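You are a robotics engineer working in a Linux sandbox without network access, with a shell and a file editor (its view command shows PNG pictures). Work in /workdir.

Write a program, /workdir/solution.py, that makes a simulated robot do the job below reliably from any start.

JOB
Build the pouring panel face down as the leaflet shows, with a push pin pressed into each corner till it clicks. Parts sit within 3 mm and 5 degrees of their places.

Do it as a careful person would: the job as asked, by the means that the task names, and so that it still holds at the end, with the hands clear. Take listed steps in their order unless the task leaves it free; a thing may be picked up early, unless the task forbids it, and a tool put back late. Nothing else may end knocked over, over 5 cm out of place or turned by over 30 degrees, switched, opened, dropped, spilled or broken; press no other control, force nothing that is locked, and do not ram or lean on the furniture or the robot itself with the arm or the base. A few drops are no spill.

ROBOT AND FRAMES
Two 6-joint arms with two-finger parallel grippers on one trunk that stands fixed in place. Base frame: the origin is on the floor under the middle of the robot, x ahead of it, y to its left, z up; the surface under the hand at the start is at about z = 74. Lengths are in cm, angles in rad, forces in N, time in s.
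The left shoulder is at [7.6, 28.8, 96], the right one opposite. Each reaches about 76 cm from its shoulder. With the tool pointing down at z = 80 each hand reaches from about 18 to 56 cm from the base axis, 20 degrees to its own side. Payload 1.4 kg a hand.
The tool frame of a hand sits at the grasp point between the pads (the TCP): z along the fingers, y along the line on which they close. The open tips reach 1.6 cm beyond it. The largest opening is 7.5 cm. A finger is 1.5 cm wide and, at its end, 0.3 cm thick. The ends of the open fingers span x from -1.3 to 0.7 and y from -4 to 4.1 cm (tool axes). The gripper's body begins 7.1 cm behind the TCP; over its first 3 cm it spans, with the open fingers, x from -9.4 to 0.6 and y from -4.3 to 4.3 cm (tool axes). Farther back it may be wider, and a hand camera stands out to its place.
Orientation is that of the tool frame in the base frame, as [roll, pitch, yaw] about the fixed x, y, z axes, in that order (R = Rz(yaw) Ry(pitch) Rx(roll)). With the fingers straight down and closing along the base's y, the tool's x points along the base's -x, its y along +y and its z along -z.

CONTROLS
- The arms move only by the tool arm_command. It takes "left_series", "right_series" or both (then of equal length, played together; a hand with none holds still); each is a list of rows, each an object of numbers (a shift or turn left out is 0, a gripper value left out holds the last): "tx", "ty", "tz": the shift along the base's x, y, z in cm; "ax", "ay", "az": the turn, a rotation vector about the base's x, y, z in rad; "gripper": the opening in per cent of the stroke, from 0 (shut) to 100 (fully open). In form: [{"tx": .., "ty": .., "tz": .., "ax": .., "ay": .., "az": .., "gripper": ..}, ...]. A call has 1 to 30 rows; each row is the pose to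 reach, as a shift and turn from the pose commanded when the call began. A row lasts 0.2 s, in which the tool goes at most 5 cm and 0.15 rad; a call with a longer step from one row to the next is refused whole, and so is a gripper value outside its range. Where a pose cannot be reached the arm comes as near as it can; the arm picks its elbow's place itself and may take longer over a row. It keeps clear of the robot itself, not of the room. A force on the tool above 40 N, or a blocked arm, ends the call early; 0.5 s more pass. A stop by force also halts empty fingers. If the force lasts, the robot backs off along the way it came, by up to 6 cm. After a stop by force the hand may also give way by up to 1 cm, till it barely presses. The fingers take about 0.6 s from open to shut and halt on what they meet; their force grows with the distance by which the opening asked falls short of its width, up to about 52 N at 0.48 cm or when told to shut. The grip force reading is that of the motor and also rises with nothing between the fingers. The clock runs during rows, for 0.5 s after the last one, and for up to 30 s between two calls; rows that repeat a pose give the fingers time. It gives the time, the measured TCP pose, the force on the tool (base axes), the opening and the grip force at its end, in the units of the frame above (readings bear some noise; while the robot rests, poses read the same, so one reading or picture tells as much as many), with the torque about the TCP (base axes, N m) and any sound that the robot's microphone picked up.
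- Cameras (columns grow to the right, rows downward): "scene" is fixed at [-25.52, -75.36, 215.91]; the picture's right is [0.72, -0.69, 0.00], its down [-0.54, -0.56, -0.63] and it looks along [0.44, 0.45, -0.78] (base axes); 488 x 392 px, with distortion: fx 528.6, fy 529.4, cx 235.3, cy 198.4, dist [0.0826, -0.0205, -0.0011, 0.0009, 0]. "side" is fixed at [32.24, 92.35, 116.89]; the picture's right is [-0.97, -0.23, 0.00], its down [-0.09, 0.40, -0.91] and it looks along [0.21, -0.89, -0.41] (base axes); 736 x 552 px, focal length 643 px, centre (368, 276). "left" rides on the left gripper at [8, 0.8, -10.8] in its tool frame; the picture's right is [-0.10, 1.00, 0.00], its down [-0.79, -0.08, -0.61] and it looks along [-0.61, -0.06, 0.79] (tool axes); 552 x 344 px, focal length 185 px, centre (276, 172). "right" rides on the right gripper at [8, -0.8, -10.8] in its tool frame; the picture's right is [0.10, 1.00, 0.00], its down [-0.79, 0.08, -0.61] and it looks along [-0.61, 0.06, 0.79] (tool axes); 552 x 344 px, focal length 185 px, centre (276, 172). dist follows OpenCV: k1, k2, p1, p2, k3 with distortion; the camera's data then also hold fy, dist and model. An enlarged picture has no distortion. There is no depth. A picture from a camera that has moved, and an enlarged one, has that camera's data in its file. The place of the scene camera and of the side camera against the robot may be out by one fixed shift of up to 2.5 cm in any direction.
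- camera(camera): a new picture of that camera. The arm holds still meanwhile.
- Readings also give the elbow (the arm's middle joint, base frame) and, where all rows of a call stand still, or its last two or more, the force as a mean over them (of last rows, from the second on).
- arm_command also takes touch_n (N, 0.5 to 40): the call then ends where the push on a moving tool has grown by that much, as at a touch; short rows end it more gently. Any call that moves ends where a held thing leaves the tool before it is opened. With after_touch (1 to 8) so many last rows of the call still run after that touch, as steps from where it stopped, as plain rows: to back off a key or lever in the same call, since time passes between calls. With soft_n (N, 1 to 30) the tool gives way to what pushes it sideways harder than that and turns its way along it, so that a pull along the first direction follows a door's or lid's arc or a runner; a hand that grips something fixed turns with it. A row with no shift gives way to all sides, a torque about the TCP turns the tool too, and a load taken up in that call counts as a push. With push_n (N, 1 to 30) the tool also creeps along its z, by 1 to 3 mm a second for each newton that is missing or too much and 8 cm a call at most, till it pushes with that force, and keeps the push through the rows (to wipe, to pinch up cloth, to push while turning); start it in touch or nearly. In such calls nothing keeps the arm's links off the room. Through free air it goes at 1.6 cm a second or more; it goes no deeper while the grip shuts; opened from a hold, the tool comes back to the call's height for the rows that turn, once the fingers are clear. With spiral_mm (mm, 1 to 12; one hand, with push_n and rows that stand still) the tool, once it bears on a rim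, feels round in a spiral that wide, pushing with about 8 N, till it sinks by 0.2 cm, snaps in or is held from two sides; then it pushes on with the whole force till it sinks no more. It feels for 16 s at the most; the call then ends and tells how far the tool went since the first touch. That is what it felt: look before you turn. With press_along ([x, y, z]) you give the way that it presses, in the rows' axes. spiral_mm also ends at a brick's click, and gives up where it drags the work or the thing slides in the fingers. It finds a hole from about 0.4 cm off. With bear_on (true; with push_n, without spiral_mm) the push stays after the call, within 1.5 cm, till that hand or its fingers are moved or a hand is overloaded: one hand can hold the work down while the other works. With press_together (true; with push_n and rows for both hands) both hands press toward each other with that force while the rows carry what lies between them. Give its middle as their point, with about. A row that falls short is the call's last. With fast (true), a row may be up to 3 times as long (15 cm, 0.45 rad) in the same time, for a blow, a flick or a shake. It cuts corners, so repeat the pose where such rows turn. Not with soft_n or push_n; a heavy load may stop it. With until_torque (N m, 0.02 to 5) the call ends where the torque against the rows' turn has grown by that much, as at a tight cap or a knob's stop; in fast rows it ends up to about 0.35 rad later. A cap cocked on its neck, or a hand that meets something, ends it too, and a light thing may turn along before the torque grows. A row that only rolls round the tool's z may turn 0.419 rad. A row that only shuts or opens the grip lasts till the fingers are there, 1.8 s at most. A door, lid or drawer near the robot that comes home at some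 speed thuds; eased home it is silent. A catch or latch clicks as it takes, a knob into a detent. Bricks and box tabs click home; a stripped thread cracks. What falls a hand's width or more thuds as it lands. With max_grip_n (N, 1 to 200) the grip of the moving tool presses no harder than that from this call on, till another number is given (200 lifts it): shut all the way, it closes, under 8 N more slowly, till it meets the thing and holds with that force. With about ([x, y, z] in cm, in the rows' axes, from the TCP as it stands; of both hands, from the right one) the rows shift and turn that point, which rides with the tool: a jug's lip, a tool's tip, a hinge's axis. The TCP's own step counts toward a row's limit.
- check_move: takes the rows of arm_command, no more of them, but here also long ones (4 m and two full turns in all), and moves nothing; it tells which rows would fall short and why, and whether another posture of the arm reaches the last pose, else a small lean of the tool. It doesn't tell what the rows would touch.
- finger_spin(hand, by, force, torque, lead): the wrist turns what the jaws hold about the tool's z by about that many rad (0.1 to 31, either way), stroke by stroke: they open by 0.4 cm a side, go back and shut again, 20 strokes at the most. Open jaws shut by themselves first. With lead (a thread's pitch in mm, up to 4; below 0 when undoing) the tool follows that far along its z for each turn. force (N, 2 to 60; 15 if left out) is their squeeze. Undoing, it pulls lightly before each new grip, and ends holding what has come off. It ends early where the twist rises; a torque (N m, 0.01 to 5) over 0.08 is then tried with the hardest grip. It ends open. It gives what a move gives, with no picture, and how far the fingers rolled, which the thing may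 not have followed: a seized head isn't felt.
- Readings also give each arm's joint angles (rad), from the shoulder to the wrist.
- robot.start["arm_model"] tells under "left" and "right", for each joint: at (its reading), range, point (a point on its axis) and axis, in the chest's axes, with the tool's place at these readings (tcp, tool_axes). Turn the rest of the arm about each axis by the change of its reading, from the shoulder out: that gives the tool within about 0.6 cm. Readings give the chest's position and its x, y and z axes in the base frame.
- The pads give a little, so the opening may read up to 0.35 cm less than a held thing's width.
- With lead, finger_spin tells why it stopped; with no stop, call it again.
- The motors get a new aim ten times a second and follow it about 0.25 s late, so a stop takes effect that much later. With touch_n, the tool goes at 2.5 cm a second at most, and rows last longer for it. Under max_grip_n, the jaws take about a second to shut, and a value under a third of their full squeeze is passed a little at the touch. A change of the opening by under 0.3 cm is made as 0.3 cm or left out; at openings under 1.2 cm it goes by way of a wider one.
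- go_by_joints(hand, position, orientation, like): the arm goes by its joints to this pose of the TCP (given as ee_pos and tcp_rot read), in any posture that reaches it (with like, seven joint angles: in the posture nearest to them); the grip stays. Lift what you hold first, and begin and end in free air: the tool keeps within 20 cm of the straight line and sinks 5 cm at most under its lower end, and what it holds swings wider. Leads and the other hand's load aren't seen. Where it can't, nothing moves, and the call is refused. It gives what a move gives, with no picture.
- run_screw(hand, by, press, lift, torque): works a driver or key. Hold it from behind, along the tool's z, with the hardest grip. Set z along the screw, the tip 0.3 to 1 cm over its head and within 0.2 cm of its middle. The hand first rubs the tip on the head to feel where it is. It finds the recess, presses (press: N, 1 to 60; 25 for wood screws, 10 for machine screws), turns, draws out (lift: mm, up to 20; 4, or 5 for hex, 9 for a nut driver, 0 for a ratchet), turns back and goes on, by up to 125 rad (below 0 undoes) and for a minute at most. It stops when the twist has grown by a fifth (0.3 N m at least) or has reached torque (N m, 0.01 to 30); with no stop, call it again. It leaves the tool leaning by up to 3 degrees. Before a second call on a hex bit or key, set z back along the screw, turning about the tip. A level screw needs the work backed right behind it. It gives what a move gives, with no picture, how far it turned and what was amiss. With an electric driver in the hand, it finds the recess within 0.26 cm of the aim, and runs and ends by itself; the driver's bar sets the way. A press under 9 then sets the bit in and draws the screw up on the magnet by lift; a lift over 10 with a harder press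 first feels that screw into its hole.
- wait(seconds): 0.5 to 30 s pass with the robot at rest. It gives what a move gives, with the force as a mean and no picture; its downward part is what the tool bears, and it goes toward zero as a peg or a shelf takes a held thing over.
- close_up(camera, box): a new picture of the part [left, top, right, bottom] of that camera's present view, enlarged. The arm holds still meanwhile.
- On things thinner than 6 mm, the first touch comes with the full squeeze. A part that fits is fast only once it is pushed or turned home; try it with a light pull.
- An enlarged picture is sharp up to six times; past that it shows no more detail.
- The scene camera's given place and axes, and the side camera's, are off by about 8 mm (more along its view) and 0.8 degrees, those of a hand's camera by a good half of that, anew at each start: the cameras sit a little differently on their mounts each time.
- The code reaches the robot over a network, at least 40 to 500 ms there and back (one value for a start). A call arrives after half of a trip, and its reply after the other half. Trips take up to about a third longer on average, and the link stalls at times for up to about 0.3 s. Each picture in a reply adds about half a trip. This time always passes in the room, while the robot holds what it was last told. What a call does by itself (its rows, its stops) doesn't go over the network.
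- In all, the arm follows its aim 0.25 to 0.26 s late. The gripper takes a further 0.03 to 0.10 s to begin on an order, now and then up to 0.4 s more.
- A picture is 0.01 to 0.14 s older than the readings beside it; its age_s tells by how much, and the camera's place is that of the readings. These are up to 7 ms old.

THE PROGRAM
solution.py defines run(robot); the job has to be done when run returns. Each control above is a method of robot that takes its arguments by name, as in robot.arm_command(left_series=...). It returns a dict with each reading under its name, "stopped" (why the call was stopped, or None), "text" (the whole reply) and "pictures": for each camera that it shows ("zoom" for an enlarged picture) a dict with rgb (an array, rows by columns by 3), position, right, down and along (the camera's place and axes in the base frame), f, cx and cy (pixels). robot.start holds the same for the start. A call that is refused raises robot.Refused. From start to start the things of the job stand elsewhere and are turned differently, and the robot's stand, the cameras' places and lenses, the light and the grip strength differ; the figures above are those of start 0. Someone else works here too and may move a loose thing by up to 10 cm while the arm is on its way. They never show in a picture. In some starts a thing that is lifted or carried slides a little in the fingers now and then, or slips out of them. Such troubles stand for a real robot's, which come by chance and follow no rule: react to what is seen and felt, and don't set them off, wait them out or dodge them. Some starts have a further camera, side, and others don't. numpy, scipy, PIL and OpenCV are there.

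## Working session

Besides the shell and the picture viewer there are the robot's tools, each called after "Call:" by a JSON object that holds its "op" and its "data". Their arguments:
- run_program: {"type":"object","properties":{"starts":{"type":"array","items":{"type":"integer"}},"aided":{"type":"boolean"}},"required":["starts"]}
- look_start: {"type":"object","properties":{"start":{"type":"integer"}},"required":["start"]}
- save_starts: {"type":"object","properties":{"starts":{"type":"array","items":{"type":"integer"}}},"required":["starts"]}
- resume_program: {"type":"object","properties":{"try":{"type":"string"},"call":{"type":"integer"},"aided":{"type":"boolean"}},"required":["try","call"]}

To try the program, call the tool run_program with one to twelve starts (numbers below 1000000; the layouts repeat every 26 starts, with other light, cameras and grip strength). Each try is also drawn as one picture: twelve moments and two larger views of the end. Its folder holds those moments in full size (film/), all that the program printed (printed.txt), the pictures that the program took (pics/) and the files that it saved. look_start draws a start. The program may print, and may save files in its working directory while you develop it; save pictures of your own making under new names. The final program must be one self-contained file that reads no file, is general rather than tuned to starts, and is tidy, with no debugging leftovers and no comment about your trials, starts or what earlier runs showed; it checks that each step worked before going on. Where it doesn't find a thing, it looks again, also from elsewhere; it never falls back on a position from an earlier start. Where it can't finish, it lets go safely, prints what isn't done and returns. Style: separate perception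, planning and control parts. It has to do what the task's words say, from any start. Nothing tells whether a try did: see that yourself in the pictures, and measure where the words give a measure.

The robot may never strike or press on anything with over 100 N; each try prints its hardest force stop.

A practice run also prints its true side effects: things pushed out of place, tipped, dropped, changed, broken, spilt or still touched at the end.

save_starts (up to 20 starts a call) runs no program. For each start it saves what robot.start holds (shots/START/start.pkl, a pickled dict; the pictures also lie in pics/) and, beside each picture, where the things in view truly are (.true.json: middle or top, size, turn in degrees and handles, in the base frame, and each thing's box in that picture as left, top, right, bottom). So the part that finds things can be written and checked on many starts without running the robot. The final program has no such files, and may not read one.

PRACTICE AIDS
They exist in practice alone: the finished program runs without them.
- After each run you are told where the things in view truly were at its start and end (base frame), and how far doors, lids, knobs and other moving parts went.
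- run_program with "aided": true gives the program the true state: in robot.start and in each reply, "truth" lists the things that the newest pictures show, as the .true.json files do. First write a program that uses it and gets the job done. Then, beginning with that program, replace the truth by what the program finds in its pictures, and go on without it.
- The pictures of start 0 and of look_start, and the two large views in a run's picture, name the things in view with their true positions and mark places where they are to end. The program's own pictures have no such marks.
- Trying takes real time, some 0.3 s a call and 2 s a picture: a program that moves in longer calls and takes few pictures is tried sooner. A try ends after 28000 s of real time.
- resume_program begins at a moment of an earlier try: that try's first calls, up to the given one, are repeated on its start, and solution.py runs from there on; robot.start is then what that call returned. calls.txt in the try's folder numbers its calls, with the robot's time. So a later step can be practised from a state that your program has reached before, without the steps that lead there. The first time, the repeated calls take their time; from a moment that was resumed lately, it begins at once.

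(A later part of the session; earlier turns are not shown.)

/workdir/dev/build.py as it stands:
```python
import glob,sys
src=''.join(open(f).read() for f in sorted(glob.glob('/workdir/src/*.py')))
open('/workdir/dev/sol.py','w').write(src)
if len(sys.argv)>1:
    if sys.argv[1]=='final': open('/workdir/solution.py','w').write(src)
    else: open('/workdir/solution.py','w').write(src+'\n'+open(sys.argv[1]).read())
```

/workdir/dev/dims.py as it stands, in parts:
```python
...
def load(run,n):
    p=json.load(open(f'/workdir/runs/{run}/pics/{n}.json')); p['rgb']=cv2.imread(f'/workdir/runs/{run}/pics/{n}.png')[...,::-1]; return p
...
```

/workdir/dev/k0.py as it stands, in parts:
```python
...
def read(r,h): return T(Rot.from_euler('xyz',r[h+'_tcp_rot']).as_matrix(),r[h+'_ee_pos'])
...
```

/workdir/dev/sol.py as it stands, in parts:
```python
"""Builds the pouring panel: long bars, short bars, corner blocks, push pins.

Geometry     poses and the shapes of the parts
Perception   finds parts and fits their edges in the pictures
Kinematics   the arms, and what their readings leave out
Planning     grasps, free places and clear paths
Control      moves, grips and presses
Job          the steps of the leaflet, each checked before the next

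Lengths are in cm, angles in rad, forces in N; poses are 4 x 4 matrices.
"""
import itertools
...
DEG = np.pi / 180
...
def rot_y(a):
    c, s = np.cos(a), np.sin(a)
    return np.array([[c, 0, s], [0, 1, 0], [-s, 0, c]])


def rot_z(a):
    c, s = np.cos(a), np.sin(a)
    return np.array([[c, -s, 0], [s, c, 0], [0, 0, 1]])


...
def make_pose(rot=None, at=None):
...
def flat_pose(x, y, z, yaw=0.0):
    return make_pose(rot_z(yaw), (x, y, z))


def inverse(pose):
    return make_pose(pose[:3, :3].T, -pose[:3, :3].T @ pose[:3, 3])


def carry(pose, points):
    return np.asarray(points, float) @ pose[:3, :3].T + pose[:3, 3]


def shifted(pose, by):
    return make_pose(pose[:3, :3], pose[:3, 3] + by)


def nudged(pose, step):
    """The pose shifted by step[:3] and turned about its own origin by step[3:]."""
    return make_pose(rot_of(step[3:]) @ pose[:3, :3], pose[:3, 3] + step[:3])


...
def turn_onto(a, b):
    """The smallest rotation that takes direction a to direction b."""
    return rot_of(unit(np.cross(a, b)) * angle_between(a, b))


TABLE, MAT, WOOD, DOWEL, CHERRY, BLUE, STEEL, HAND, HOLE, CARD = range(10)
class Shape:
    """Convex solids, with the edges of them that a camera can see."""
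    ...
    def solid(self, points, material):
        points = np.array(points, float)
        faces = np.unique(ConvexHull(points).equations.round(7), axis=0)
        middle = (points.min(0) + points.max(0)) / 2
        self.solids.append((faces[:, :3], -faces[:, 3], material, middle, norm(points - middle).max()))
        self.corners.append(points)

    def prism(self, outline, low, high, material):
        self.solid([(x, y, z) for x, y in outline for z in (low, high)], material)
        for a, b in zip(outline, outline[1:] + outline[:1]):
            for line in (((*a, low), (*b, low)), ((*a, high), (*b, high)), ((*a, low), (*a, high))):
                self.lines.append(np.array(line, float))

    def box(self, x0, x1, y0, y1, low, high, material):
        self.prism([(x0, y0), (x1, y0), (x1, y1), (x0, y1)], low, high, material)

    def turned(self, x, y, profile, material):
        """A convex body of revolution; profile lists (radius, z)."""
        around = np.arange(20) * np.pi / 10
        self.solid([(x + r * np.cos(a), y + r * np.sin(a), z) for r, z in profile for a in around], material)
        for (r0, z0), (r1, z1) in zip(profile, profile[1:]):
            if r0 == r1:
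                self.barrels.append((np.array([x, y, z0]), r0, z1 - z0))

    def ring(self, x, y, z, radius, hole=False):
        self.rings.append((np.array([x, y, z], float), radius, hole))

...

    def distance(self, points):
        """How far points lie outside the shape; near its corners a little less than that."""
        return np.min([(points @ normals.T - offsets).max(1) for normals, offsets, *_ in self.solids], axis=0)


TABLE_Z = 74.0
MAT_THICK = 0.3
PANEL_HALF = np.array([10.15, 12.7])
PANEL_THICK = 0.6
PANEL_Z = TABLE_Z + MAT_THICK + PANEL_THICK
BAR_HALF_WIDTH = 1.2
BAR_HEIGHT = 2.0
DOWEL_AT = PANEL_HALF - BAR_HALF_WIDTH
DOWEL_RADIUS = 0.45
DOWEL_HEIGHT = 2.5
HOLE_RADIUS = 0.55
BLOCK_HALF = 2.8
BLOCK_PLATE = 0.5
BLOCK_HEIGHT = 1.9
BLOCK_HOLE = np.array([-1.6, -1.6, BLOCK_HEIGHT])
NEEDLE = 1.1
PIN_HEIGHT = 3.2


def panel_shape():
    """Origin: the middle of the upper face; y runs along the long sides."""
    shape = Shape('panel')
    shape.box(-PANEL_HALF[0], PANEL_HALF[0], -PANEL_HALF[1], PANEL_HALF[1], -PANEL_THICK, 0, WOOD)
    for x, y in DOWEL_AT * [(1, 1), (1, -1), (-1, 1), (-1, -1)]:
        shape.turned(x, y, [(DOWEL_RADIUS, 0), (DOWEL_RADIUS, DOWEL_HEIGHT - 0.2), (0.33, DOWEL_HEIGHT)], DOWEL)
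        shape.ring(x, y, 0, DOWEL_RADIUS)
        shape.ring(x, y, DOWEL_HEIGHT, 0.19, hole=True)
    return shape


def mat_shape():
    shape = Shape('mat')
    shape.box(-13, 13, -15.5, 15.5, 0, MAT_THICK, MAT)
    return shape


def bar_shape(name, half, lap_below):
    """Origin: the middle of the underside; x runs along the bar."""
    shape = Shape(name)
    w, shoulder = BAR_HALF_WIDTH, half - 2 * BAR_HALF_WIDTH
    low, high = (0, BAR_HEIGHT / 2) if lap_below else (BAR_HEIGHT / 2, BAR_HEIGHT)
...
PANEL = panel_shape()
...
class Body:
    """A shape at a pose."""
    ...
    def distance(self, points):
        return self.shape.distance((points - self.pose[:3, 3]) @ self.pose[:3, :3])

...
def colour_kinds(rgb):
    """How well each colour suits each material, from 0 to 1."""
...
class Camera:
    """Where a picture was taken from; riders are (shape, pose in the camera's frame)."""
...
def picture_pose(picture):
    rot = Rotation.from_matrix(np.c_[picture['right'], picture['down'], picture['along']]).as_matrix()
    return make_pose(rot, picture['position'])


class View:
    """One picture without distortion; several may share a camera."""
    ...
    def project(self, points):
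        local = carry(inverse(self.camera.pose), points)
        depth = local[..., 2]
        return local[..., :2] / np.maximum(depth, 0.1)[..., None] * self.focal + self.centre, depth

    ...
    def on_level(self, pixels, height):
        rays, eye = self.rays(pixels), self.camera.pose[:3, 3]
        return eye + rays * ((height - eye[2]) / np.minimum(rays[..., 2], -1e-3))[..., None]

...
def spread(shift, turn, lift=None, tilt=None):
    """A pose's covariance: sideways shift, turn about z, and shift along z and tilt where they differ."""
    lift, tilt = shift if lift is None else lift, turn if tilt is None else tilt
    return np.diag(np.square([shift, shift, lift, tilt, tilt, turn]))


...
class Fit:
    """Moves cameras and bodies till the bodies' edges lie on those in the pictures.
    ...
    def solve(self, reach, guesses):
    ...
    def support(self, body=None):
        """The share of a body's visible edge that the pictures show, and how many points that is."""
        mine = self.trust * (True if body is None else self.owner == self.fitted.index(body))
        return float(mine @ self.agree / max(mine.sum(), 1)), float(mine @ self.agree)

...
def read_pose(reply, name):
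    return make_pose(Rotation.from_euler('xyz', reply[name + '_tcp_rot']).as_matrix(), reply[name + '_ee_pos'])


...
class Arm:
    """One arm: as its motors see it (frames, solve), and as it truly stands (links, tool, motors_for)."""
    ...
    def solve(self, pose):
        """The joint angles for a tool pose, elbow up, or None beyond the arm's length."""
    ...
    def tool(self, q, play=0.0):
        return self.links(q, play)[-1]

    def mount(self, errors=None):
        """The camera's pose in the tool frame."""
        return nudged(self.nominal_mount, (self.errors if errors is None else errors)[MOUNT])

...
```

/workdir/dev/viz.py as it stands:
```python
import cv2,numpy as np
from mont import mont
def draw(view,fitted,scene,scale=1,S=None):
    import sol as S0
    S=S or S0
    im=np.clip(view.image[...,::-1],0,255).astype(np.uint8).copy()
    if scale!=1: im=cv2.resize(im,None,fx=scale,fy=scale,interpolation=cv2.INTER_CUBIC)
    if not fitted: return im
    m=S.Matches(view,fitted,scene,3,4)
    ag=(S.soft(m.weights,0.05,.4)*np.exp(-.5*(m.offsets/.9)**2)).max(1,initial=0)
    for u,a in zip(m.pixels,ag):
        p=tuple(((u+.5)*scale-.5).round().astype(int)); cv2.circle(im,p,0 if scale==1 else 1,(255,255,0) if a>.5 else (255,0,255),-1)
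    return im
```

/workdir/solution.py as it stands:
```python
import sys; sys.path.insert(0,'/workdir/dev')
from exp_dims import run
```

View /workdir/tmp/a.png

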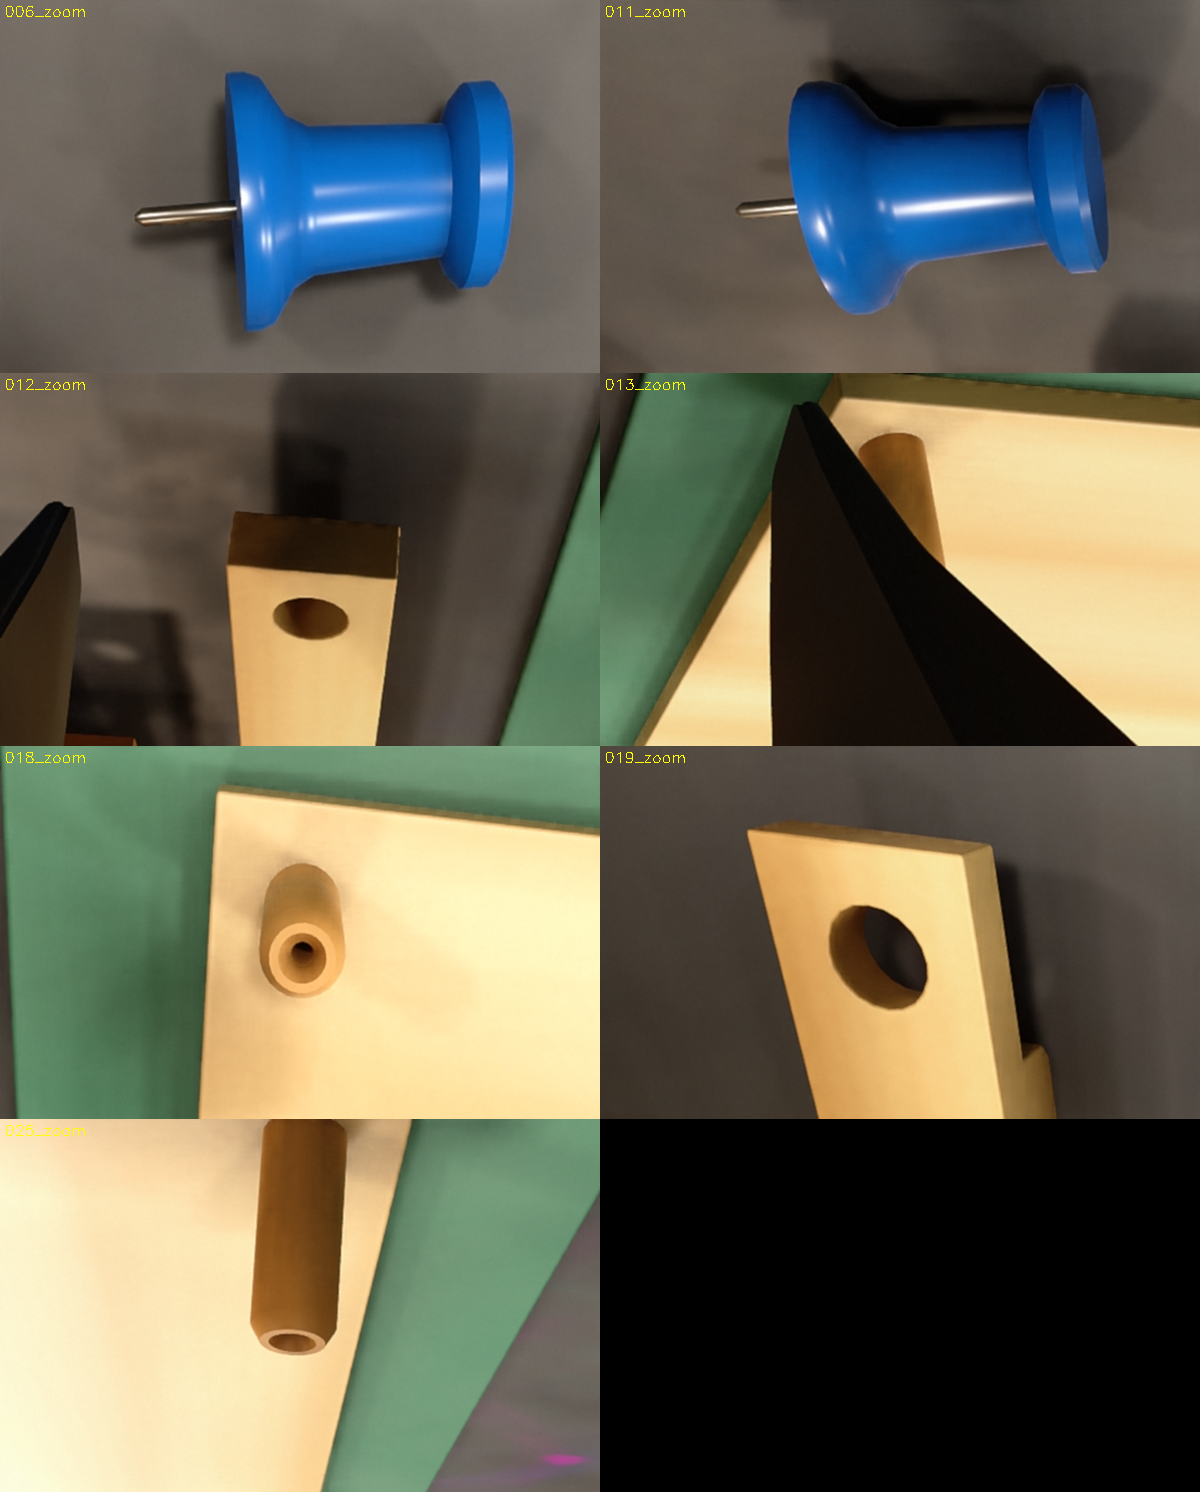

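```bash
cd /workdir; export OMP_NUM_THREADS=1 OPENBLAS_NUM_THREADS=1; cat > tmp/t.py <<'E'
import sys; sys.path.insert(0,'/workdir/dev')
from dims import *
import pickle
A=pickle.load(open('tmp/arms.pkl','rb')); a=A[1,'right']; R='009_start1'
def V(n):
    p=load(R,f'{n:03d}_zoom'); q=a.solve(picture_pose(p)@inverse(a.nominal_mount)); return View(p,Camera(a.tool(q)@a.mount()))
def mk(rf=1.3,zf=.2,rm=1.1,zm=.48,rn=.78,z1=.75,rk=.68,z2=2.25,rh=1.05,zh=2.5,zg=2.88,rt=.95,H=3.0,nl=1.2,nr=.1):
    s=Shape('pin'); pr=[(rf,0),(rf,zf),(rm,zm),(rn,z1),(rk,z2),(rh,zh),(rh,zg),(rt,H)]
    s.turned(0,0,pr[:4],BLUE); s.turned(0,0,pr[3:5],BLUE); s.turned(0,0,pr[4:],BLUE); s.turned(0,0,[(nr,-nl),(nr,0)],STEEL)
    s.pr=pr+[(nr,-nl)]
    return s
v=V(6); w=V(11)
from scipy.ndimage import distance_transform_edt
# silhouette fit
def mask(v):
    k=colour_kinds(v.image)[...,BLUE]; im=v.image; m=((im[...,2]-im[...,0])/(im.sum(-1)+20)>.13).astype(np.uint8)
    m=cv2.morphologyEx(m,cv2.MORPH_CLOSE,np.ones((9,9))); c=max(cv2.findContours(m,0,1)[0],key=len)[:,0].astype(float); return c
cs=[mask(v),mask(w)]
names=dict(zf=.2,rm=1.1,zm=.48,rn=.78,z1=.75,rk=.68,z2=2.25,rh=1.05,zh=2.5,zg=2.88,rt=.95,H=3.0)
def prof(p): return [(1.3,0),(1.3,p['zf']),(p['rm'],p['zm']),(p['rn'],p['z1']),(p['rk'],p['z2']),(p['rh'],p['zh']),(p['rh'],p['zg']),(p['rt'],p['H'])]
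ang=np.arange(48)*np.pi/24
def sd(view,P,pr,c):
    out=[]
    for a_,b_ in zip(pr,pr[1:]):
        pts=np.vstack([np.c_[r*np.cos(ang),r*np.sin(ang),0*ang+z] for r,z in (a_,b_)])
        u=view.project(carry(P,pts))[0]; e=ConvexHull(u).equations; out.append((c@e[:,:2].T+e[:,2]).max(1))
    return np.min(out,0)
best=None
for yaw in (172,-8,82,-98):
    def res(x):
        p=dict(zip(names,x[8:])); P=make_pose(rot_z(x[3])@rot_y(np.pi/2+x[4]),x[:3])
        return np.r_[sd(v,P,prof(p),cs[0]),sd(w,shifted(P,x[5:8]),prof(p),cs[1]),x[5:8]*30,(x[8:]-list(names.values()))*20,(x[2]-75.29)*100,(x[4]-.09)*300]
    d=np.array([np.cos(yaw*DEG),np.sin(yaw*DEG)])
    r=least_squares(res,np.r_[np.array([31.9,-20])-.9*d,75.3,yaw*DEG,.09,0,0,0,list(names.values())],loss='soft_l1',max_nfev=40)
    if best is None or r.cost<best.cost: best=r
x=best.x; print(best.cost,best.fun.std(),x[:8].round(3),dict(zip(names,x[8:].round(3))))
P=make_pose(rot_z(x[3])@rot_y(np.pi/2+x[4]),x[:3])
for z in (-1.1,-1.2,-1.3): print(z,v.project(carry(P,[0,0,z]))[0]*600/552, v.project(carry(P,[0,.1,z]))[0]*600/552)
# dowel
v=V(18); u=V(25)
for vv in (v,u):
    Pn=Body(PANEL,flat_pose(47,2,PANEL_Z)); f=Fit([vv],[Pn],[Pn],{vv.camera:spread(.15,.003)},reach=20,guesses=50); print(f.support())
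s=552/600
for px in ((269,959),(334,959),(279,959),(326,959),(260,950),(345,950)): print(v.on_level(np.array([px[0]*s,(px[1]-746)*s]),PANEL_Z+2.5).round(2))
E
python3 tmp/t.py
```

```text
1057.612656942344 1.9655733263969486 [ 32.162 -20.832  74.838   1.733   0.076   0.202  -0.142   0.157] {'zf': np.float64(0.164), 'rm': np.float64(1.232), 'zm': np.float64(0.339), 'rn': np.float64(0.765), 'z1': np.float64(0.752), 'rk': np.float64(0.665), 'z2': np.float64(2.449), 'rh': np.float64(1.025), 'zh': np.float64(2.706), 'zg': np.float64(3.062), 'rt': np.float64(0.895), 'H': np.float64(3.158)}
-1.1 [145.35574071 217.98123651] [144.21329127 208.09299368]
-1.2 [137.07767705 218.71165691] [135.89683991 208.82520263]
-1.3 [128.79697555 219.44231007] [127.57772624 209.55764598]
(0.5821624213977876, 89.0708504738615)
(0.5707137703815345, 83.32421047570404)
[38.06 -9.91 77.4 ]
[37.99 -9.19 77.4 ]
[38.05 -9.8  77.4 ]
[38.   -9.28 77.4 ]
[ 37.98 -10.02  77.4 ]
[37.88 -9.08 77.4 ]
```

```bash
cd /workdir; export OMP_NUM_THREADS=1 OPENBLAS_NUM_THREADS=1; cat > tmp/t.py <<'E'
import sys; sys.path.insert(0,'/workdir/dev')
from sol import *
import pickle
np.set_printoptions(suppress=True,linewidth=200,precision=1)
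for s in (0,1,8):
  D=pickle.load(open(f'runs/006_start{s}/log.pkl','rb'))
  for h in ('left','right'):
    a=Arm(h,D['start']); L=[e for e in D['log'] if e['h']==h and e['kind']=='go']
    E=np.array([a.solve(read_pose(e['r'],h))-e['q'] for e in L])*1000; S=np.array([np.sign(e['q']-e['q0']) for e in L]); Q=np.array([e['q'] for e in L])
    out=[]
    for j in range(6):
        ok=np.abs(np.array([e['q'][j]-e['q0'][j] for e in L]))>.05
        X=np.c_[S[:,j],np.ones(len(S))][ok]; c=np.linalg.lstsq(X,E[ok,j],rcond=None)[0]; out.append(np.r_[c,(E[ok,j]-X@c).std()])
    print(s,h,' | '.join(str(o) for o in out))
print(D['log'][0]['r']['text'][:900])
E
python3 tmp/t.py; cat dev/exp_servo.py | head -60
```

```text
0 left [-3.7  1.1  2.6] | [-9.4  1.   5. ] | [-4.7 -0.8  7.8] | [-3.6  0.3  5.2] | [-6.4  1.1  2.7] | [-6.3  1.1  3.2]
0 right [-4.  -0.8  2.4] | [-12.8  -1.2   4.9] | [-8.6  2.7  7.4] | [-5.6  0.8  5.4] | [-6.6 -0.8  3. ] | [-4.4 -0.9  3.5]
1 left [-2.7 -0.1  1.9] | [-11.    1.1   4.9] | [-7.1  1.   5.4] | [-5.3 -0.1  3.9] | [-4.8  0.2  2.5] | [-5.1 -1.1  2.9]
1 right [-3.6 -0.3  1.5] | [-11.4  -0.5   4. ] | [-7.3  3.3  6.4] | [-5.1 -0.6  4.9] | [-5.9  0.2  2.1] | [-4.7 -0.4  2.9]
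8 left [-3.5  0.7  1.8] | [-8.5 -0.8  3.6] | [-6.3  2.1  4.3] | [-4.2 -1.   3.4] | [-6.4  1.   2.4] | [-6.   1.9  3.1]
8 right [-2.6  0.4  1.3] | [-11.   -0.6   2.3] | [-7.4  2.3  3.9] | [-4.7 -0.8  4. ] | [-6.6  1.   2.5] | [-4.6  0.7  2.4]
clock: 14.2
left_ee_pos: [34.0, 11.66, 86.89]
left_tcp_rot: [3.075, -0.363, 1.747]
left_force: [-2.4, 2.1, 1.0]
left_mean force: [-1.59, 1.47, 0.47]
left_ft_torque: [-0.06, 0.03, 0.05]
left_finger_gap: 7.5
left_finger_force: 0.1
left_joint angles: [0.78, 0.677, 0.0, 1.482, 1.246, 1.833, -0.592]
left_elbow: [19.2, 17.01, 116.59]
right_ee_pos: [22.13, -52.36, 99.89]
right_tcp_rot: [-3.134, 0.005, 2.241]
right_force: [1.7, -2.2, 1.5]
right_mean force: [1.47, -1.64, 0.99]
right_ft_torque: [-0.1, 0.01, -0.03]
right_finger_gap: 7.5
right_finger_force: 0.1
right_joint angles: [-0.935, 0.18, 0.0, 1.553, 1.403, 1.578, -0.035]
right_elbow: [10.01, -35.42, 121.99]
chest position: [0.01, 0.0, 96.01]
chest axes: [[1.0, 0.0, 0.0], [0.0, 1.0, 0.0], [0.0, 0.0, 1.0]]
from k0 import *
import pickle
def run(robot):
    b=Bot(robot); rng=np.random.default_rng(1); log=[]; pics=[]
    park={h:tool([22,-52*SG[h],100],yaw=-.9*SG[h]) for h in SG}
    for h in SG: b.jump(h,park[h])
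    def shot(tag,h,boxes):
        r=robot.wait(seconds=.5)
        for box in boxes: pics.append(dict(tag=tag,h=h,r=r,pic=robot.close_up(camera=h,box=box)['pictures']['zoom']))
    # gripper portraits: the right camera looks at the left hand
    b.jump('right',tool([36,-8,92],yaw=1.57,tilt=.75))
    for yaw,g in ((0,100),(0,20),(-1.57,100),(-1.57,20),(1.0,20)):
        b.goq('left',ik('left',tool([38,16,86],yaw=yaw)),gripper=g); b.rows('left',[b.cmd['left']]*3)
        shot(f'L{yaw},{g}','right',[[0,0,552,344],[138,60,414,232]])
    b.jump('right',park['right'])
    b.jump('left',tool([44,7,82]))
    for g in (100,70,32,20,0):
        b.rows('left',[b.cmd['left']]*4,gripper=g); shot(f'own{g}','left',[[0,0,552,344],[184,100,368,215]])
    d=np.array([4,10,8,4,6,6])*1e-3
    for M0 in (tool([52,12,83],tilt=.4),tool([40,5,83],yaw=-1.57)):
      for mode in 'ABCD':
        for k in range(6):
            b.line('left',T(M0[:3,:3],M0[:3,3]+[0,0,2]))
            M=T(ex(rng.normal(0,.005,3))@M0[:3,:3],M0[:3,3]+rng.normal(0,.2,3)); q=ik('left',M); r=b.line('left',M); c=q.copy(); hist=[]
            for it in range(7):
                R=read(r,'left'); qr=ik('left',R,False); e=q-qr; hist.append((c.copy(),qr,q,R[:3,3]-M[:3,3]))
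                if it==6: break
                if mode=='A': c=c+e; seq=[c,c]
                if mode=='B':
                    lead=(c-qr)*np.sign(e); c=np.where(np.abs(e)>.0008,qr+np.sign(e)*np.maximum(lead,.7*d)+.8*e,c); seq=[c,c]
                if mode=='C':
                    c=c+e*(.7 if it else 0); seq=[c+d*a for a in (1.4,-1.2,1,-.8,.6,-.4,.2,0)]
                if mode=='D':
                    c=c+.6*e; seq=[c]*4
                r=b.rows('left',[fk('left',x) for x in seq])
            log.append((mode,hist))
    pickle.dump(dict(log=log,pics=pics),open('log.pkl','wb'))
```

```bash
cd /workdir; git init -q 2>/dev/null; printf 'runs\nshots\ntmp\npics\nstart0\n__pycache__\n' > .gitignore; git add -A >/dev/null 2>&1; git -c user.email=a@b -c user.name=me commit -qm base 2>&1 | tail -1
cat > src/a_base.py <<'E'
"""Builds the pouring panel: long bars, short bars, corner blocks, push pins.

Geometry     poses and the shapes of the parts
Perception   finds parts and fits their edges in the pictures
Kinematics   the arms, and what their readings leave out
Planning     grasps, free places and clear paths
Control      moves, grips and presses
Job          the steps of the leaflet, each checked before the next

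Lengths are in cm, angles in rad, forces in N; poses are 4 x 4 matrices, or stacks of them.
"""
import functools
import itertools

import cv2
import numpy as np
from scipy.optimize import least_squares
from scipy.spatial import ConvexHull
from scipy.spatial.transform import Rotation

# ================================================================= geometry

UP = np.array([0.0, 0.0, 1.0])
DEG = np.pi / 180


def rot_about(axis, angle):
    a, b = (axis + 1) % 3, (axis + 2) % 3
    rot = np.zeros(np.shape(angle) + (3, 3))
    rot[..., axis, axis] = 1
    rot[..., a, a] = rot[..., b, b] = np.cos(angle)
    rot[..., b, a] = np.sin(angle)
    rot[..., a, b] = -rot[..., b, a]
    return rot


rot_x, rot_y, rot_z = (functools.partial(rot_about, axis) for axis in range(3))


def rot_of(vector):
    return cv2.Rodrigues(np.array(vector, float))[0]


def vector_of(rot):
    return Rotation.from_matrix(rot).as_rotvec()


def make_pose(rot=np.eye(3), at=(0, 0, 0)):
    pose = np.zeros(np.broadcast_shapes(rot.shape[:-2], np.shape(at)[:-1]) + (4, 4))
    pose[..., :3, :3], pose[..., :3, 3], pose[..., 3, 3] = rot, at, 1
    return pose


def flat_pose(x, y, z, yaw=0.0):
    return make_pose(rot_z(yaw), np.stack(np.broadcast_arrays(x, y, z), -1))


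def inverse(pose):
    rot = pose[..., :3, :3].swapaxes(-1, -2)
    return make_pose(rot, -(rot @ pose[..., :3, 3:])[..., 0])


def carry(pose, points):
    at = pose[..., None, :3, 3] if pose.ndim > 2 and np.ndim(points) > 1 else pose[..., :3, 3]
    return np.asarray(points, float) @ pose[..., :3, :3].swapaxes(-1, -2) + at


def shifted(pose, by):
    return make_pose(pose[..., :3, :3], pose[..., :3, 3] + by)


def raised(pose, by):
    return shifted(pose, np.multiply.outer(by, UP))


def nudged(pose, step):
    """The pose shifted by step[:3] and turned about its own origin by step[3:]."""
    return make_pose(rot_of(step[3:]) @ pose[..., :3, :3], pose[..., :3, 3] + step[:3])


def step_between(old, new):
    turn = vector_of(new[..., :3, :3] @ old[..., :3, :3].swapaxes(-1, -2))
    return np.concatenate([new[..., :3, 3] - old[..., :3, 3], turn], -1)


def yaw_of(pose):
    return np.arctan2(pose[..., 1, 0], pose[..., 0, 0])


def wrap(angle):
    return (angle + np.pi) % (2 * np.pi) - np.pi


def norm(vectors):
    return np.linalg.norm(vectors, axis=-1)


def unit(vectors):
    vectors = np.asarray(vectors, float)
    return vectors / np.maximum(norm(vectors), 1e-12)[..., None]


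def angle_between(a, b):
    return np.arccos(np.clip((unit(a) * unit(b)).sum(-1), -1, 1))


def turn_onto(a, b):
    """The smallest rotation that takes direction a to direction b."""
    return rot_of(unit(np.cross(a, b)) * angle_between(a, b))


def grid(*axes):
    """Every combination of the axes' values, as one flat array for each axis."""
    return [axis.ravel() for axis in np.meshgrid(*axes, indexing='ij')]


E
python3 - <<'E'
import re
s=open('/workdir/src/b_shapes.py').read()
head=s[:s.index('TABLE_Z = 74.0')]
head=head.replace('''    def distance(self, points):
        """How far points lie outside the shape; near its corners a little less than that."""
        return np.min([(points @ normals.T - offsets).max(1) for normals, offsets, *_ in self.solids], axis=0)
''','''    def distance(self, points):
        """How far points lie outside the shape; near its corners a little less than that."""
        return np.min([(points @ normals.T - offsets).max(1) for normals, offsets, *_ in self.solids], axis=0)

    @functools.cached_property
    def bounds(self):
        corners = np.vstack(self.corners)
        return corners.min(0), corners.max(0)

    @functools.cached_property
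    def skin(self):
        """Points all over the surface, closer together on small solids."""
        found = []
        for corners, (*_, radius) in zip(self.corners, self.solids):
            spacing = 0.45 if radius < 3 else 0.9
            points = [corners]
            for triangle in corners[ConvexHull(corners).simplices]:
                count = int(norm(triangle - np.roll(triangle, 1, 0)).max() / spacing * 2) + 2
                u, v = grid(*[np.linspace(0, 1, count)] * 2)
                points.append(np.c_[u, v, 1 - u - v][u + v < 1.001] @ triangle)
            points = np.vstack(points)
            points = points[np.unique(np.round(points / spacing), axis=0, return_index=True)[1]]
            found += [points, corners[:12]]
        return np.vstack(found)
''')
tail='''TABLE_Z = 74.0
MAT_THICK = 0.3
PANEL_HALF = np.array([10.15, 12.7])
PANEL_THICK = 0.6
PANEL_Z = TABLE_Z + MAT_THICK + PANEL_THICK
BAR_HALF_WIDTH = 1.2
BAR_HEIGHT = 2.0
DOWELS = (PANEL_HALF - BAR_HALF_WIDTH) * [(1, 1), (-1, 1), (-1, -1), (1, -1)]
DOWEL_RADIUS = 0.49
DOWEL_HEIGHT = 2.5
HOLE_RADIUS = 0.54
BLOCK_HALF = 2.8
BLOCK_PLATE = 0.5
BLOCK_HEIGHT = 1.9
BLOCK_HOLE = np.array([-1.6, -1.6, BLOCK_HEIGHT])
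NEEDLE = 1.2
PIN_HEIGHT = 3.12
PIN_RADIUS = 1.3
PIN_SLOPE = 5.4 * DEG
FINGER_TIP = 1.52
FULL_GAP = 7.5


def panel_shape():
    """Origin: the middle of the upper face; y runs along the long sides."""
    shape = Shape('panel')
    shape.box(-PANEL_HALF[0], PANEL_HALF[0], -PANEL_HALF[1], PANEL_HALF[1], -PANEL_THICK, 0, WOOD)
    for x, y in DOWELS:
        shape.turned(x, y, [(DOWEL_RADIUS, 0), (DOWEL_RADIUS, DOWEL_HEIGHT - 0.2), (0.36, DOWEL_HEIGHT)], DOWEL)
        shape.ring(x, y, 0, DOWEL_RADIUS)
        shape.ring(x, y, DOWEL_HEIGHT, 0.26, hole=True)
    return shape


def mat_shape():
    shape = Shape('mat')
    shape.box(-13, 13, -15.5, 15.5, 0, MAT_THICK, MAT)
    return shape


def bar_shape(name, half, lap_below):
    """Origin: the middle of the underside; x runs along the bar."""
    shape = Shape(name)
    w, shoulder = BAR_HALF_WIDTH, half - 2 * BAR_HALF_WIDTH
    low, high = (0, BAR_HEIGHT / 2) if lap_below else (BAR_HEIGHT / 2, BAR_HEIGHT)
    shape.box(-half, half, -w, w, low, high, WOOD)
    shape.box(-shoulder, shoulder, -w, w, BAR_HEIGHT - high, BAR_HEIGHT - low, WOOD)
    for x in (w - half, half - w):
        shape.ring(x, 0, high, HOLE_RADIUS, hole=True)
        shape.ring(x, 0, low, HOLE_RADIUS, hole=True)
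    return shape


def block_shape():
    """Origin: under the middle of the plate, level with the foot's sole; the hole lies toward -x, -y."""
    shape = Shape('corner block')
    h, cut, inner = BLOCK_HALF, 1.2, -0.35
    shape.prism([(-h, -h), (h, -h), (h, cut), (cut, h), (-h, h)], BLOCK_HEIGHT - BLOCK_PLATE, BLOCK_HEIGHT, CHERRY)
    shape.prism([(inner, inner), (h, inner), (h, cut), (cut, h), (inner, h)], 0, BLOCK_HEIGHT - BLOCK_PLATE, CHERRY)
    shape.ring(*BLOCK_HOLE, HOLE_RADIUS, hole=True)
    shape.ring(*BLOCK_HOLE[:2], BLOCK_HEIGHT - BLOCK_PLATE, HOLE_RADIUS, hole=True)
    return shape


def pin_shape():
    """Origin: the root of the needle; z runs from there to the head."""
    shape = Shape('push pin')
    shape.turned(0, 0, [(PIN_RADIUS, 0), (PIN_RADIUS, 0.16), (1.22, 0.34), (0.76, 0.75)], BLUE)
    shape.turned(0, 0, [(0.76, 0.75), (0.66, 2.42)], BLUE)
    shape.turned(0, 0, [(0.66, 2.42), (1.02, 2.67), (1.02, 3.02), (0.9, PIN_HEIGHT)], BLUE)
    shape.turned(0, 0, [(0.09, -NEEDLE), (0.09, 0)], STEEL)
    for radius, z in ((PIN_RADIUS, 0), (PIN_RADIUS, 0.16), (1.22, 0.34), (1.02, 2.67), (1.02, 3.02), (0.9, PIN_HEIGHT)):
        shape.ring(0, 0, z, radius)
    return shape


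def rack_shape():
    shape = Shape('rack')
    shape.box(-11, 11, -1.8, 1.8, 0, 1.6, WOOD)
    return shape


def leaflet_shape():
    """Origin: the middle of the front foot; the board leans back along x."""
    shape = Shape('leaflet')
    shape.solid([(x, y, z) for x, z in ((0, 0), (15.2, 26.4), (18.5, 0)) for y in (-21, 21)], CARD)
    board = np.array([(0, -21, 0), (0, 21, 0), (15.2, 21, 26.4), (15.2, -21, 26.4)])
    shape.lines += zip(board, np.roll(board, 1, 0))
    return shape


@functools.lru_cache(maxsize=None)
def hand_shape(gap, side):
    """The gripper and its camera in the tool frame; side is -1 for the left hand and 1 for the right."""
    shape = Shape('hand')
    tip = [(0.73, FINGER_TIP, 0.25), (-0.45, FINGER_TIP, 0.25), (0.73, -1.3, 0.65), (-3.1, -1.3, 0.65)]
    root = tip[2:] + [(0.73, -5.4, 2.4), (-9.2, -5.5, 2.4), (0.73, -7, 2.4), (-9.2, -7, 2.4)]
    for outward, outline in itertools.product((-1, 1), (tip, root)):
        shape.solid([(x, outward * (gap / 2 + y), z) for x, z, thick in outline for y in (0, thick)], HAND)
    shape.solid(list(itertools.product((-9.4, 0.7), (-4.3, 4.3), (-9.2, -7))), HAND)
    shape.solid(list(itertools.product((7.7, 10.3), np.array([-1.4, 1.4]) - 0.8 * side, (-13.6, -10.9))), HAND)
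    return shape


PANEL = panel_shape()
MAT_SHAPE = mat_shape()
LONG_BAR = bar_shape('long bar', PANEL_HALF[1], True)
SHORT_BAR = bar_shape('short bar', PANEL_HALF[0], False)
BLOCK = block_shape()
PIN = pin_shape()
RACK = rack_shape()
LEAFLET = leaflet_shape()


def lying_pin(x, y, level, yaw):
    """A pin on its side with its middle over x, y and its head toward yaw."""
    middle = flat_pose(x, y, level + PIN_RADIUS - 1.5 * PIN_SLOPE, yaw)
    return middle @ make_pose(rot_y(np.pi / 2 + PIN_SLOPE)) @ make_pose(at=(0, 0, -1.5))


class Body:
    """A shape at a pose."""

    def __init__(self, shape, pose):
        self.shape = shape
        self.pose = pose

    @property
    def middle(self):
        return carry(self.pose, np.mean(self.shape.bounds, 0))

    def cast(self, eye, rays, shrink=0.0):
        rot = self.pose[:3, :3]
        first, material, normal = self.shape.cast((eye - self.pose[:3, 3]) @ rot, rays @ rot, shrink)
        return first, material, normal @ rot.T

    def clearance(self, points, within):
        """How near the points come to the body, or within if none comes that near."""
        local = (points - self.pose[:3, 3]) @ self.pose[:3, :3]
        low, high = self.shape.bounds
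        local = local[((local > low - within) & (local < high + within)).all(1)]
        return min(within, self.shape.distance(local).min()) if len(local) else within

    def corners(self):
        return carry(self.pose, np.vstack(self.shape.corners))
'''
open('/workdir/src/b_shapes.py','w').write(head+tail)
E
cat > src/e_kinematics.py <<'E'


# =============================================================== kinematics

SHOULDER_OUT, UPPER_ARM, FOREARM, FOREARM_OFFSET, WRIST = 2.0, 26.4, 24.5, 6.0, 7.4
WRIST_TO_TCP = np.array([4.4, 0.0, 16.63])
LINK_MASSES = ((1, (0, 0, 13), 1.2), (2, (-5, 0, 12), 1.0), (3, (0, 0, 5), 0.45), (4, (0, 0, 3), 0.35),
               (5, (0, 0, 8), 0.7))

# What the motors' readings leave out, each with its usual size and its spread.
ZERO, BASE, SAG, PLAY, MOUNT = slice(0, 6), slice(6, 12), slice(12, 16), 16, slice(17, 23)
ERROR_MEAN = np.r_[np.zeros(10), -DEG, 0, np.array([0.05, 0.05, 0.55, 1.1, 0.15]) * DEG, np.zeros(6)]
ERROR_SPREAD = np.r_[np.array([0.5, 0.6, 0.6, 3, 3, 3]) * DEG, 1.2, 0.8, 0.5, np.array([0.3, 0.6, 0.6]) * DEG,
                     np.array([0.03, 0.07, 0.12, 0.35, 0.03]) * DEG, 0.4, 0.4, 0.5, np.full(3, 0.4 * DEG)]


def read_pose(reply, name):
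    return make_pose(Rotation.from_euler('xyz', reply[name + '_tcp_rot']).as_matrix(), reply[name + '_ee_pos'])


def tool_pose(at, yaw=0.0, lean=0.0):
    """Fingers down and the camera behind them, facing yaw; lean swings the fingers that way."""
    return make_pose(rot_z(yaw) @ rot_y(-lean) @ np.diag([-1.0, 1.0, -1.0]), at)


class Arm:
    """One arm: as its motors see it (frames, solve), and as it truly stands (links, tool, motors_for)."""

    def __init__(self, name, start):
        model = start['arm_model'][name]
        self.name = name
        self.side = -1 if name == 'left' else 1
        self.low, self.high = np.delete(model['range'], 2, axis=0).T
        self.root = np.array(start['chest position']) + [*model['point'][0][:2], model['point'][1][2]]
        self.errors = ERROR_MEAN.copy()
        self.nominal_mount = inverse(read_pose(start, name)) @ picture_pose(start['pictures'][name])

    def frames(self, angles):
        q = np.moveaxis(angles, -1, 0)
        steps = (make_pose(rot_z(self.side * q[0]), self.root),
                 make_pose(rot_y(q[1]), (SHOULDER_OUT, 0, 0)),
                 make_pose(rot_y(q[2]), (0, 0, UPPER_ARM)),
                 make_pose(rot_y(q[3]), (-FOREARM_OFFSET, 0, FOREARM)),
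                 make_pose(rot_x(self.side * (q[4] - np.pi / 2)), (0, 0, WRIST)),
                 make_pose(rot_z(self.side * q[5])),
                 make_pose(at=WRIST_TO_TCP))
        return list(itertools.accumulate(steps, np.matmul))

    def solve(self, pose):
        """The joint angles for a tool pose, elbow up; beyond its length the arm is stretched straight."""
        wrist = pose[..., :3, 3] - pose[..., :3, :3] @ WRIST_TO_TCP - self.root
        heading = np.arctan2(wrist[..., 1], wrist[..., 0])
        local = rot_z(-heading) @ pose[..., :3, :3]
        pitch = np.arctan2(local[..., 0, 2], local[..., 2, 2]) % (2 * np.pi)
        swing = -np.arcsin(np.clip(local[..., 1, 2], -1, 1))
        roll = yaw_of(rot_x(-swing) @ rot_y(-pitch) @ local)
        out = norm(wrist[..., :2]) - SHOULDER_OUT - WRIST * np.sin(pitch)
        up = wrist[..., 2] - WRIST * np.cos(pitch)
        forearm = np.hypot(FOREARM, FOREARM_OFFSET)
        cosine = np.clip((out ** 2 + up ** 2 - UPPER_ARM ** 2 - forearm ** 2) / (2 * UPPER_ARM * forearm), -1, 1)
        bend = np.arccos(cosine)
        shoulder = np.arctan2(out, up) - np.arctan2(forearm * np.sin(bend), UPPER_ARM + forearm * cosine)
        elbow = bend + np.arctan2(FOREARM_OFFSET, FOREARM)
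        return np.stack([self.side * heading, shoulder, elbow, pitch - shoulder - elbow,
                         np.pi / 2 + self.side * swing, self.side * roll], -1)

    def slack(self, q, errors):
        """How far the links stand from the motors' angles."""
        frames = self.frames(q)
        slack = errors[ZERO] + np.zeros_like(q)
        for joint, give in zip((1, 2, 3, 4), errors[SAG]):
            axis = frames[4][..., :3, 0] * self.side if joint == 4 else frames[0][..., :3, 1]
            lever = sum(mass * (carry(frames[link], at) - frames[joint][..., :3, 3])
                        for link, at, mass in LINK_MASSES if link >= joint)
            slack[..., joint] += give * 0.098 * (lever[..., 0] * axis[..., 1] - lever[..., 1] * axis[..., 0])
        return slack

    def base_error(self, errors):
        return nudged(make_pose(at=self.root), errors[BASE]) @ make_pose(at=-self.root)

    def links(self, q, play=0.0, errors=None):
        """The true frames; play, from -1 to 1, tells on which side the first joint's gear bears."""
        errors = self.errors if errors is None else errors
        angles = q + self.slack(q, errors)
        angles[..., 0] -= play * errors[PLAY]
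        base = self.base_error(errors)
        return [base @ frame for frame in self.frames(angles)]

    def tool(self, q, play=0.0):
        return self.links(q, play)[-1]

    def mount(self, errors=None):
        """The camera's pose in the tool frame."""
        return nudged(self.nominal_mount, (self.errors if errors is None else errors)[MOUNT])

    def motors_for(self, pose, rough=False):
        angles = self.solve(inverse(self.base_error(self.errors)) @ pose)
        q = angles - self.errors[ZERO]
        return q if rough else angles - self.slack(q, self.errors)


class Calibration:
    """Learns an arm's errors from how its camera saw the panel; with anchored, the panel's place is known."""

    SIGHTING_DOUBT = spread(0.06, 0.002)

    def __init__(self, arm, panel, anchored):
        self.arm, self.panel = arm, panel
        self.mean = np.r_[ERROR_MEAN, panel.pose[:2, 3], yaw_of(panel.pose)]
        self.spread = np.r_[ERROR_SPREAD, np.array([6, 6, 0.2]) * (1e-4 if anchored else 1)]
        self.state = np.zeros(len(self.mean))
        self.covariance = np.eye(len(self.mean))
        self.sightings = []

    def unpack(self, state):
        *errors, x, y, yaw = self.mean + self.spread * state
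        return np.array(errors), flat_pose(x, y, PANEL_Z, yaw)

    def predict(self, state, q, play):
        errors, panel = self.unpack(state)
        return inverse(panel) @ self.arm.links(q, play, errors)[-1] @ self.arm.mount(errors)

    def doubt(self, q):
        """The covariance of the camera's pose against the panel at these joint angles."""
        trials = np.array([self.predict(self.state + step, q, 0.0) for step in 1e-3 * np.eye(len(self.state))])
        slope = step_between(self.panel.pose @ self.predict(self.state, q, 0.0), self.panel.pose @ trials) / 1e-3
        return slope.T @ self.covariance @ slope + spread(0.15, 0.005)

    def add(self, q, play, camera, doubt):
        weight = np.linalg.cholesky(np.linalg.inv(doubt + self.SIGHTING_DOUBT))
        self.sightings.append((q, play, inverse(self.panel.pose) @ camera, weight))
        qs, plays, seen, weights = map(np.array, zip(*self.sightings))

        def misses(state):
            steps = step_between(self.panel.pose @ self.predict(state, qs, plays), self.panel.pose @ seen)
            scaled = (steps[:, None] @ weights)[:, 0]
            return np.r_[(scaled / (1 + (scaled ** 2).sum(1, keepdims=True) / 100) ** 0.25).ravel(), state]

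        best = least_squares(misses, self.state, method='lm', xtol=1e-3, ftol=1e-3)
        self.state, self.covariance = best.x, np.linalg.inv(best.jac.T @ best.jac)
        self.arm.errors, self.panel.pose = self.unpack(self.state)
        self.misfit = norm(best.fun[:6 * len(qs)].reshape(-1, 6))
E
python3 dev/build.py; export OMP_NUM_THREADS=1 OPENBLAS_NUM_THREADS=1; cat > tmp/t.py <<'E'
import sys; sys.path.insert(0,'/workdir/dev')
from sol import *
import pickle,time
np.set_printoptions(suppress=True,linewidth=200,precision=2)
D=pickle.load(open(f'runs/006_start1/log.pkl','rb')); A=pickle.load(open('tmp/arms.pkl','rb'))
h='right'; L=[e for e in pickle.load(open(f'runs/006_start1/fit.pkl','rb')) if e['h']==h and e['kind']=='go']
a=Arm(h,D['start']); P=Body(PANEL,flat_pose(47,2,PANEL_Z)); c=Calibration(a,P,True); ref=A[1,h]
T=tool_pose(np.array([[40,-30,76],[60,-20,76],[50,0,76]]),np.array([1.5,0,-1.]),np.array([0,.7,0])); Q=ref.motors_for(T)
for e in L[:14]:
    t=time.time(); q=a.solve(read_pose(e['r'],h)); d=c.doubt(q); c.add(q,np.sign(e['q']-e['q0'])[0],e['true'],spread(.02,.001))
    rel=inverse(a.tool(Q)@a.mount())@a.tool(Q); rel0=inverse(ref.mount())
    print(round(time.time()-t,2),np.sqrt(np.diag(d))*[1,1,1,57,57,57],norm(step_between(a.tool(Q),T)[:,:3]),(rel[0]-rel0)[:3,3],c.misfit.max().round(1))
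print(len(hand_shape(3.,1).skin),len(LONG_BAR.skin),len(PIN.skin),len(BLOCK.skin))
E
python3 tmp/t.py
```

```text
bash: line 42: git: command not found
0.22 [1.5  1.14 1.13 3.11 3.17 3.1 ] [0.51 0.79 0.77] [0.16 0.47 0.48] 0.1
0.19 [0.47 0.52 0.25 0.52 0.49 0.39] [0.19 0.22 0.15] [ 0.06  0.14 -0.03] 0.6
0.08 [0.42 0.26 0.22 0.63 0.53 0.3 ] [0.2  0.24 0.17] [ 0.03  0.09 -0.1 ] 0.7
0.05 [0.17 0.19 0.17 0.31 0.32 0.3 ] [0.23 0.19 0.12] [-0.01 -0.01 -0.07] 1.7
0.05 [0.16 0.16 0.15 0.3  0.3  0.29] [0.19 0.16 0.14] [-0.02 -0.05 -0.02] 1.9
0.05 [0.17 0.16 0.16 0.32 0.31 0.29] [0.17 0.14 0.12] [-0.03 -0.07 -0.01] 1.9
0.05 [0.16 0.16 0.16 0.3  0.3  0.29] [0.12 0.07 0.1 ] [-0.02 -0.07  0.02] 2.1
0.05 [0.18 0.18 0.16 0.3  0.31 0.3 ] [0.12 0.03 0.04] [-0.01 -0.04  0.01] 2.3
0.05 [0.16 0.16 0.15 0.3  0.3  0.29] [0.07 0.06 0.04] [0.01 0.01 0.01] 2.3
0.05 [0.16 0.16 0.15 0.3  0.3  0.29] [0.08 0.04 0.03] [-0.   -0.    0.02] 2.2
0.05 [0.15 0.15 0.15 0.29 0.29 0.29] [0.08 0.04 0.04] [-0.01 -0.01  0.02] 2.5
0.05 [0.15 0.16 0.15 0.29 0.3  0.29] [0.08 0.05 0.04] [-0.    0.02  0.  ] 2.6
0.05 [0.15 0.16 0.15 0.3  0.29 0.29] [0.1  0.09 0.05] [-0.01  0.02 -0.01] 2.6
0.05 [0.16 0.17 0.16 0.31 0.3  0.29] [0.09 0.1  0.07] [-0.    0.04 -0.02] 2.8
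1196 328 250 236
```

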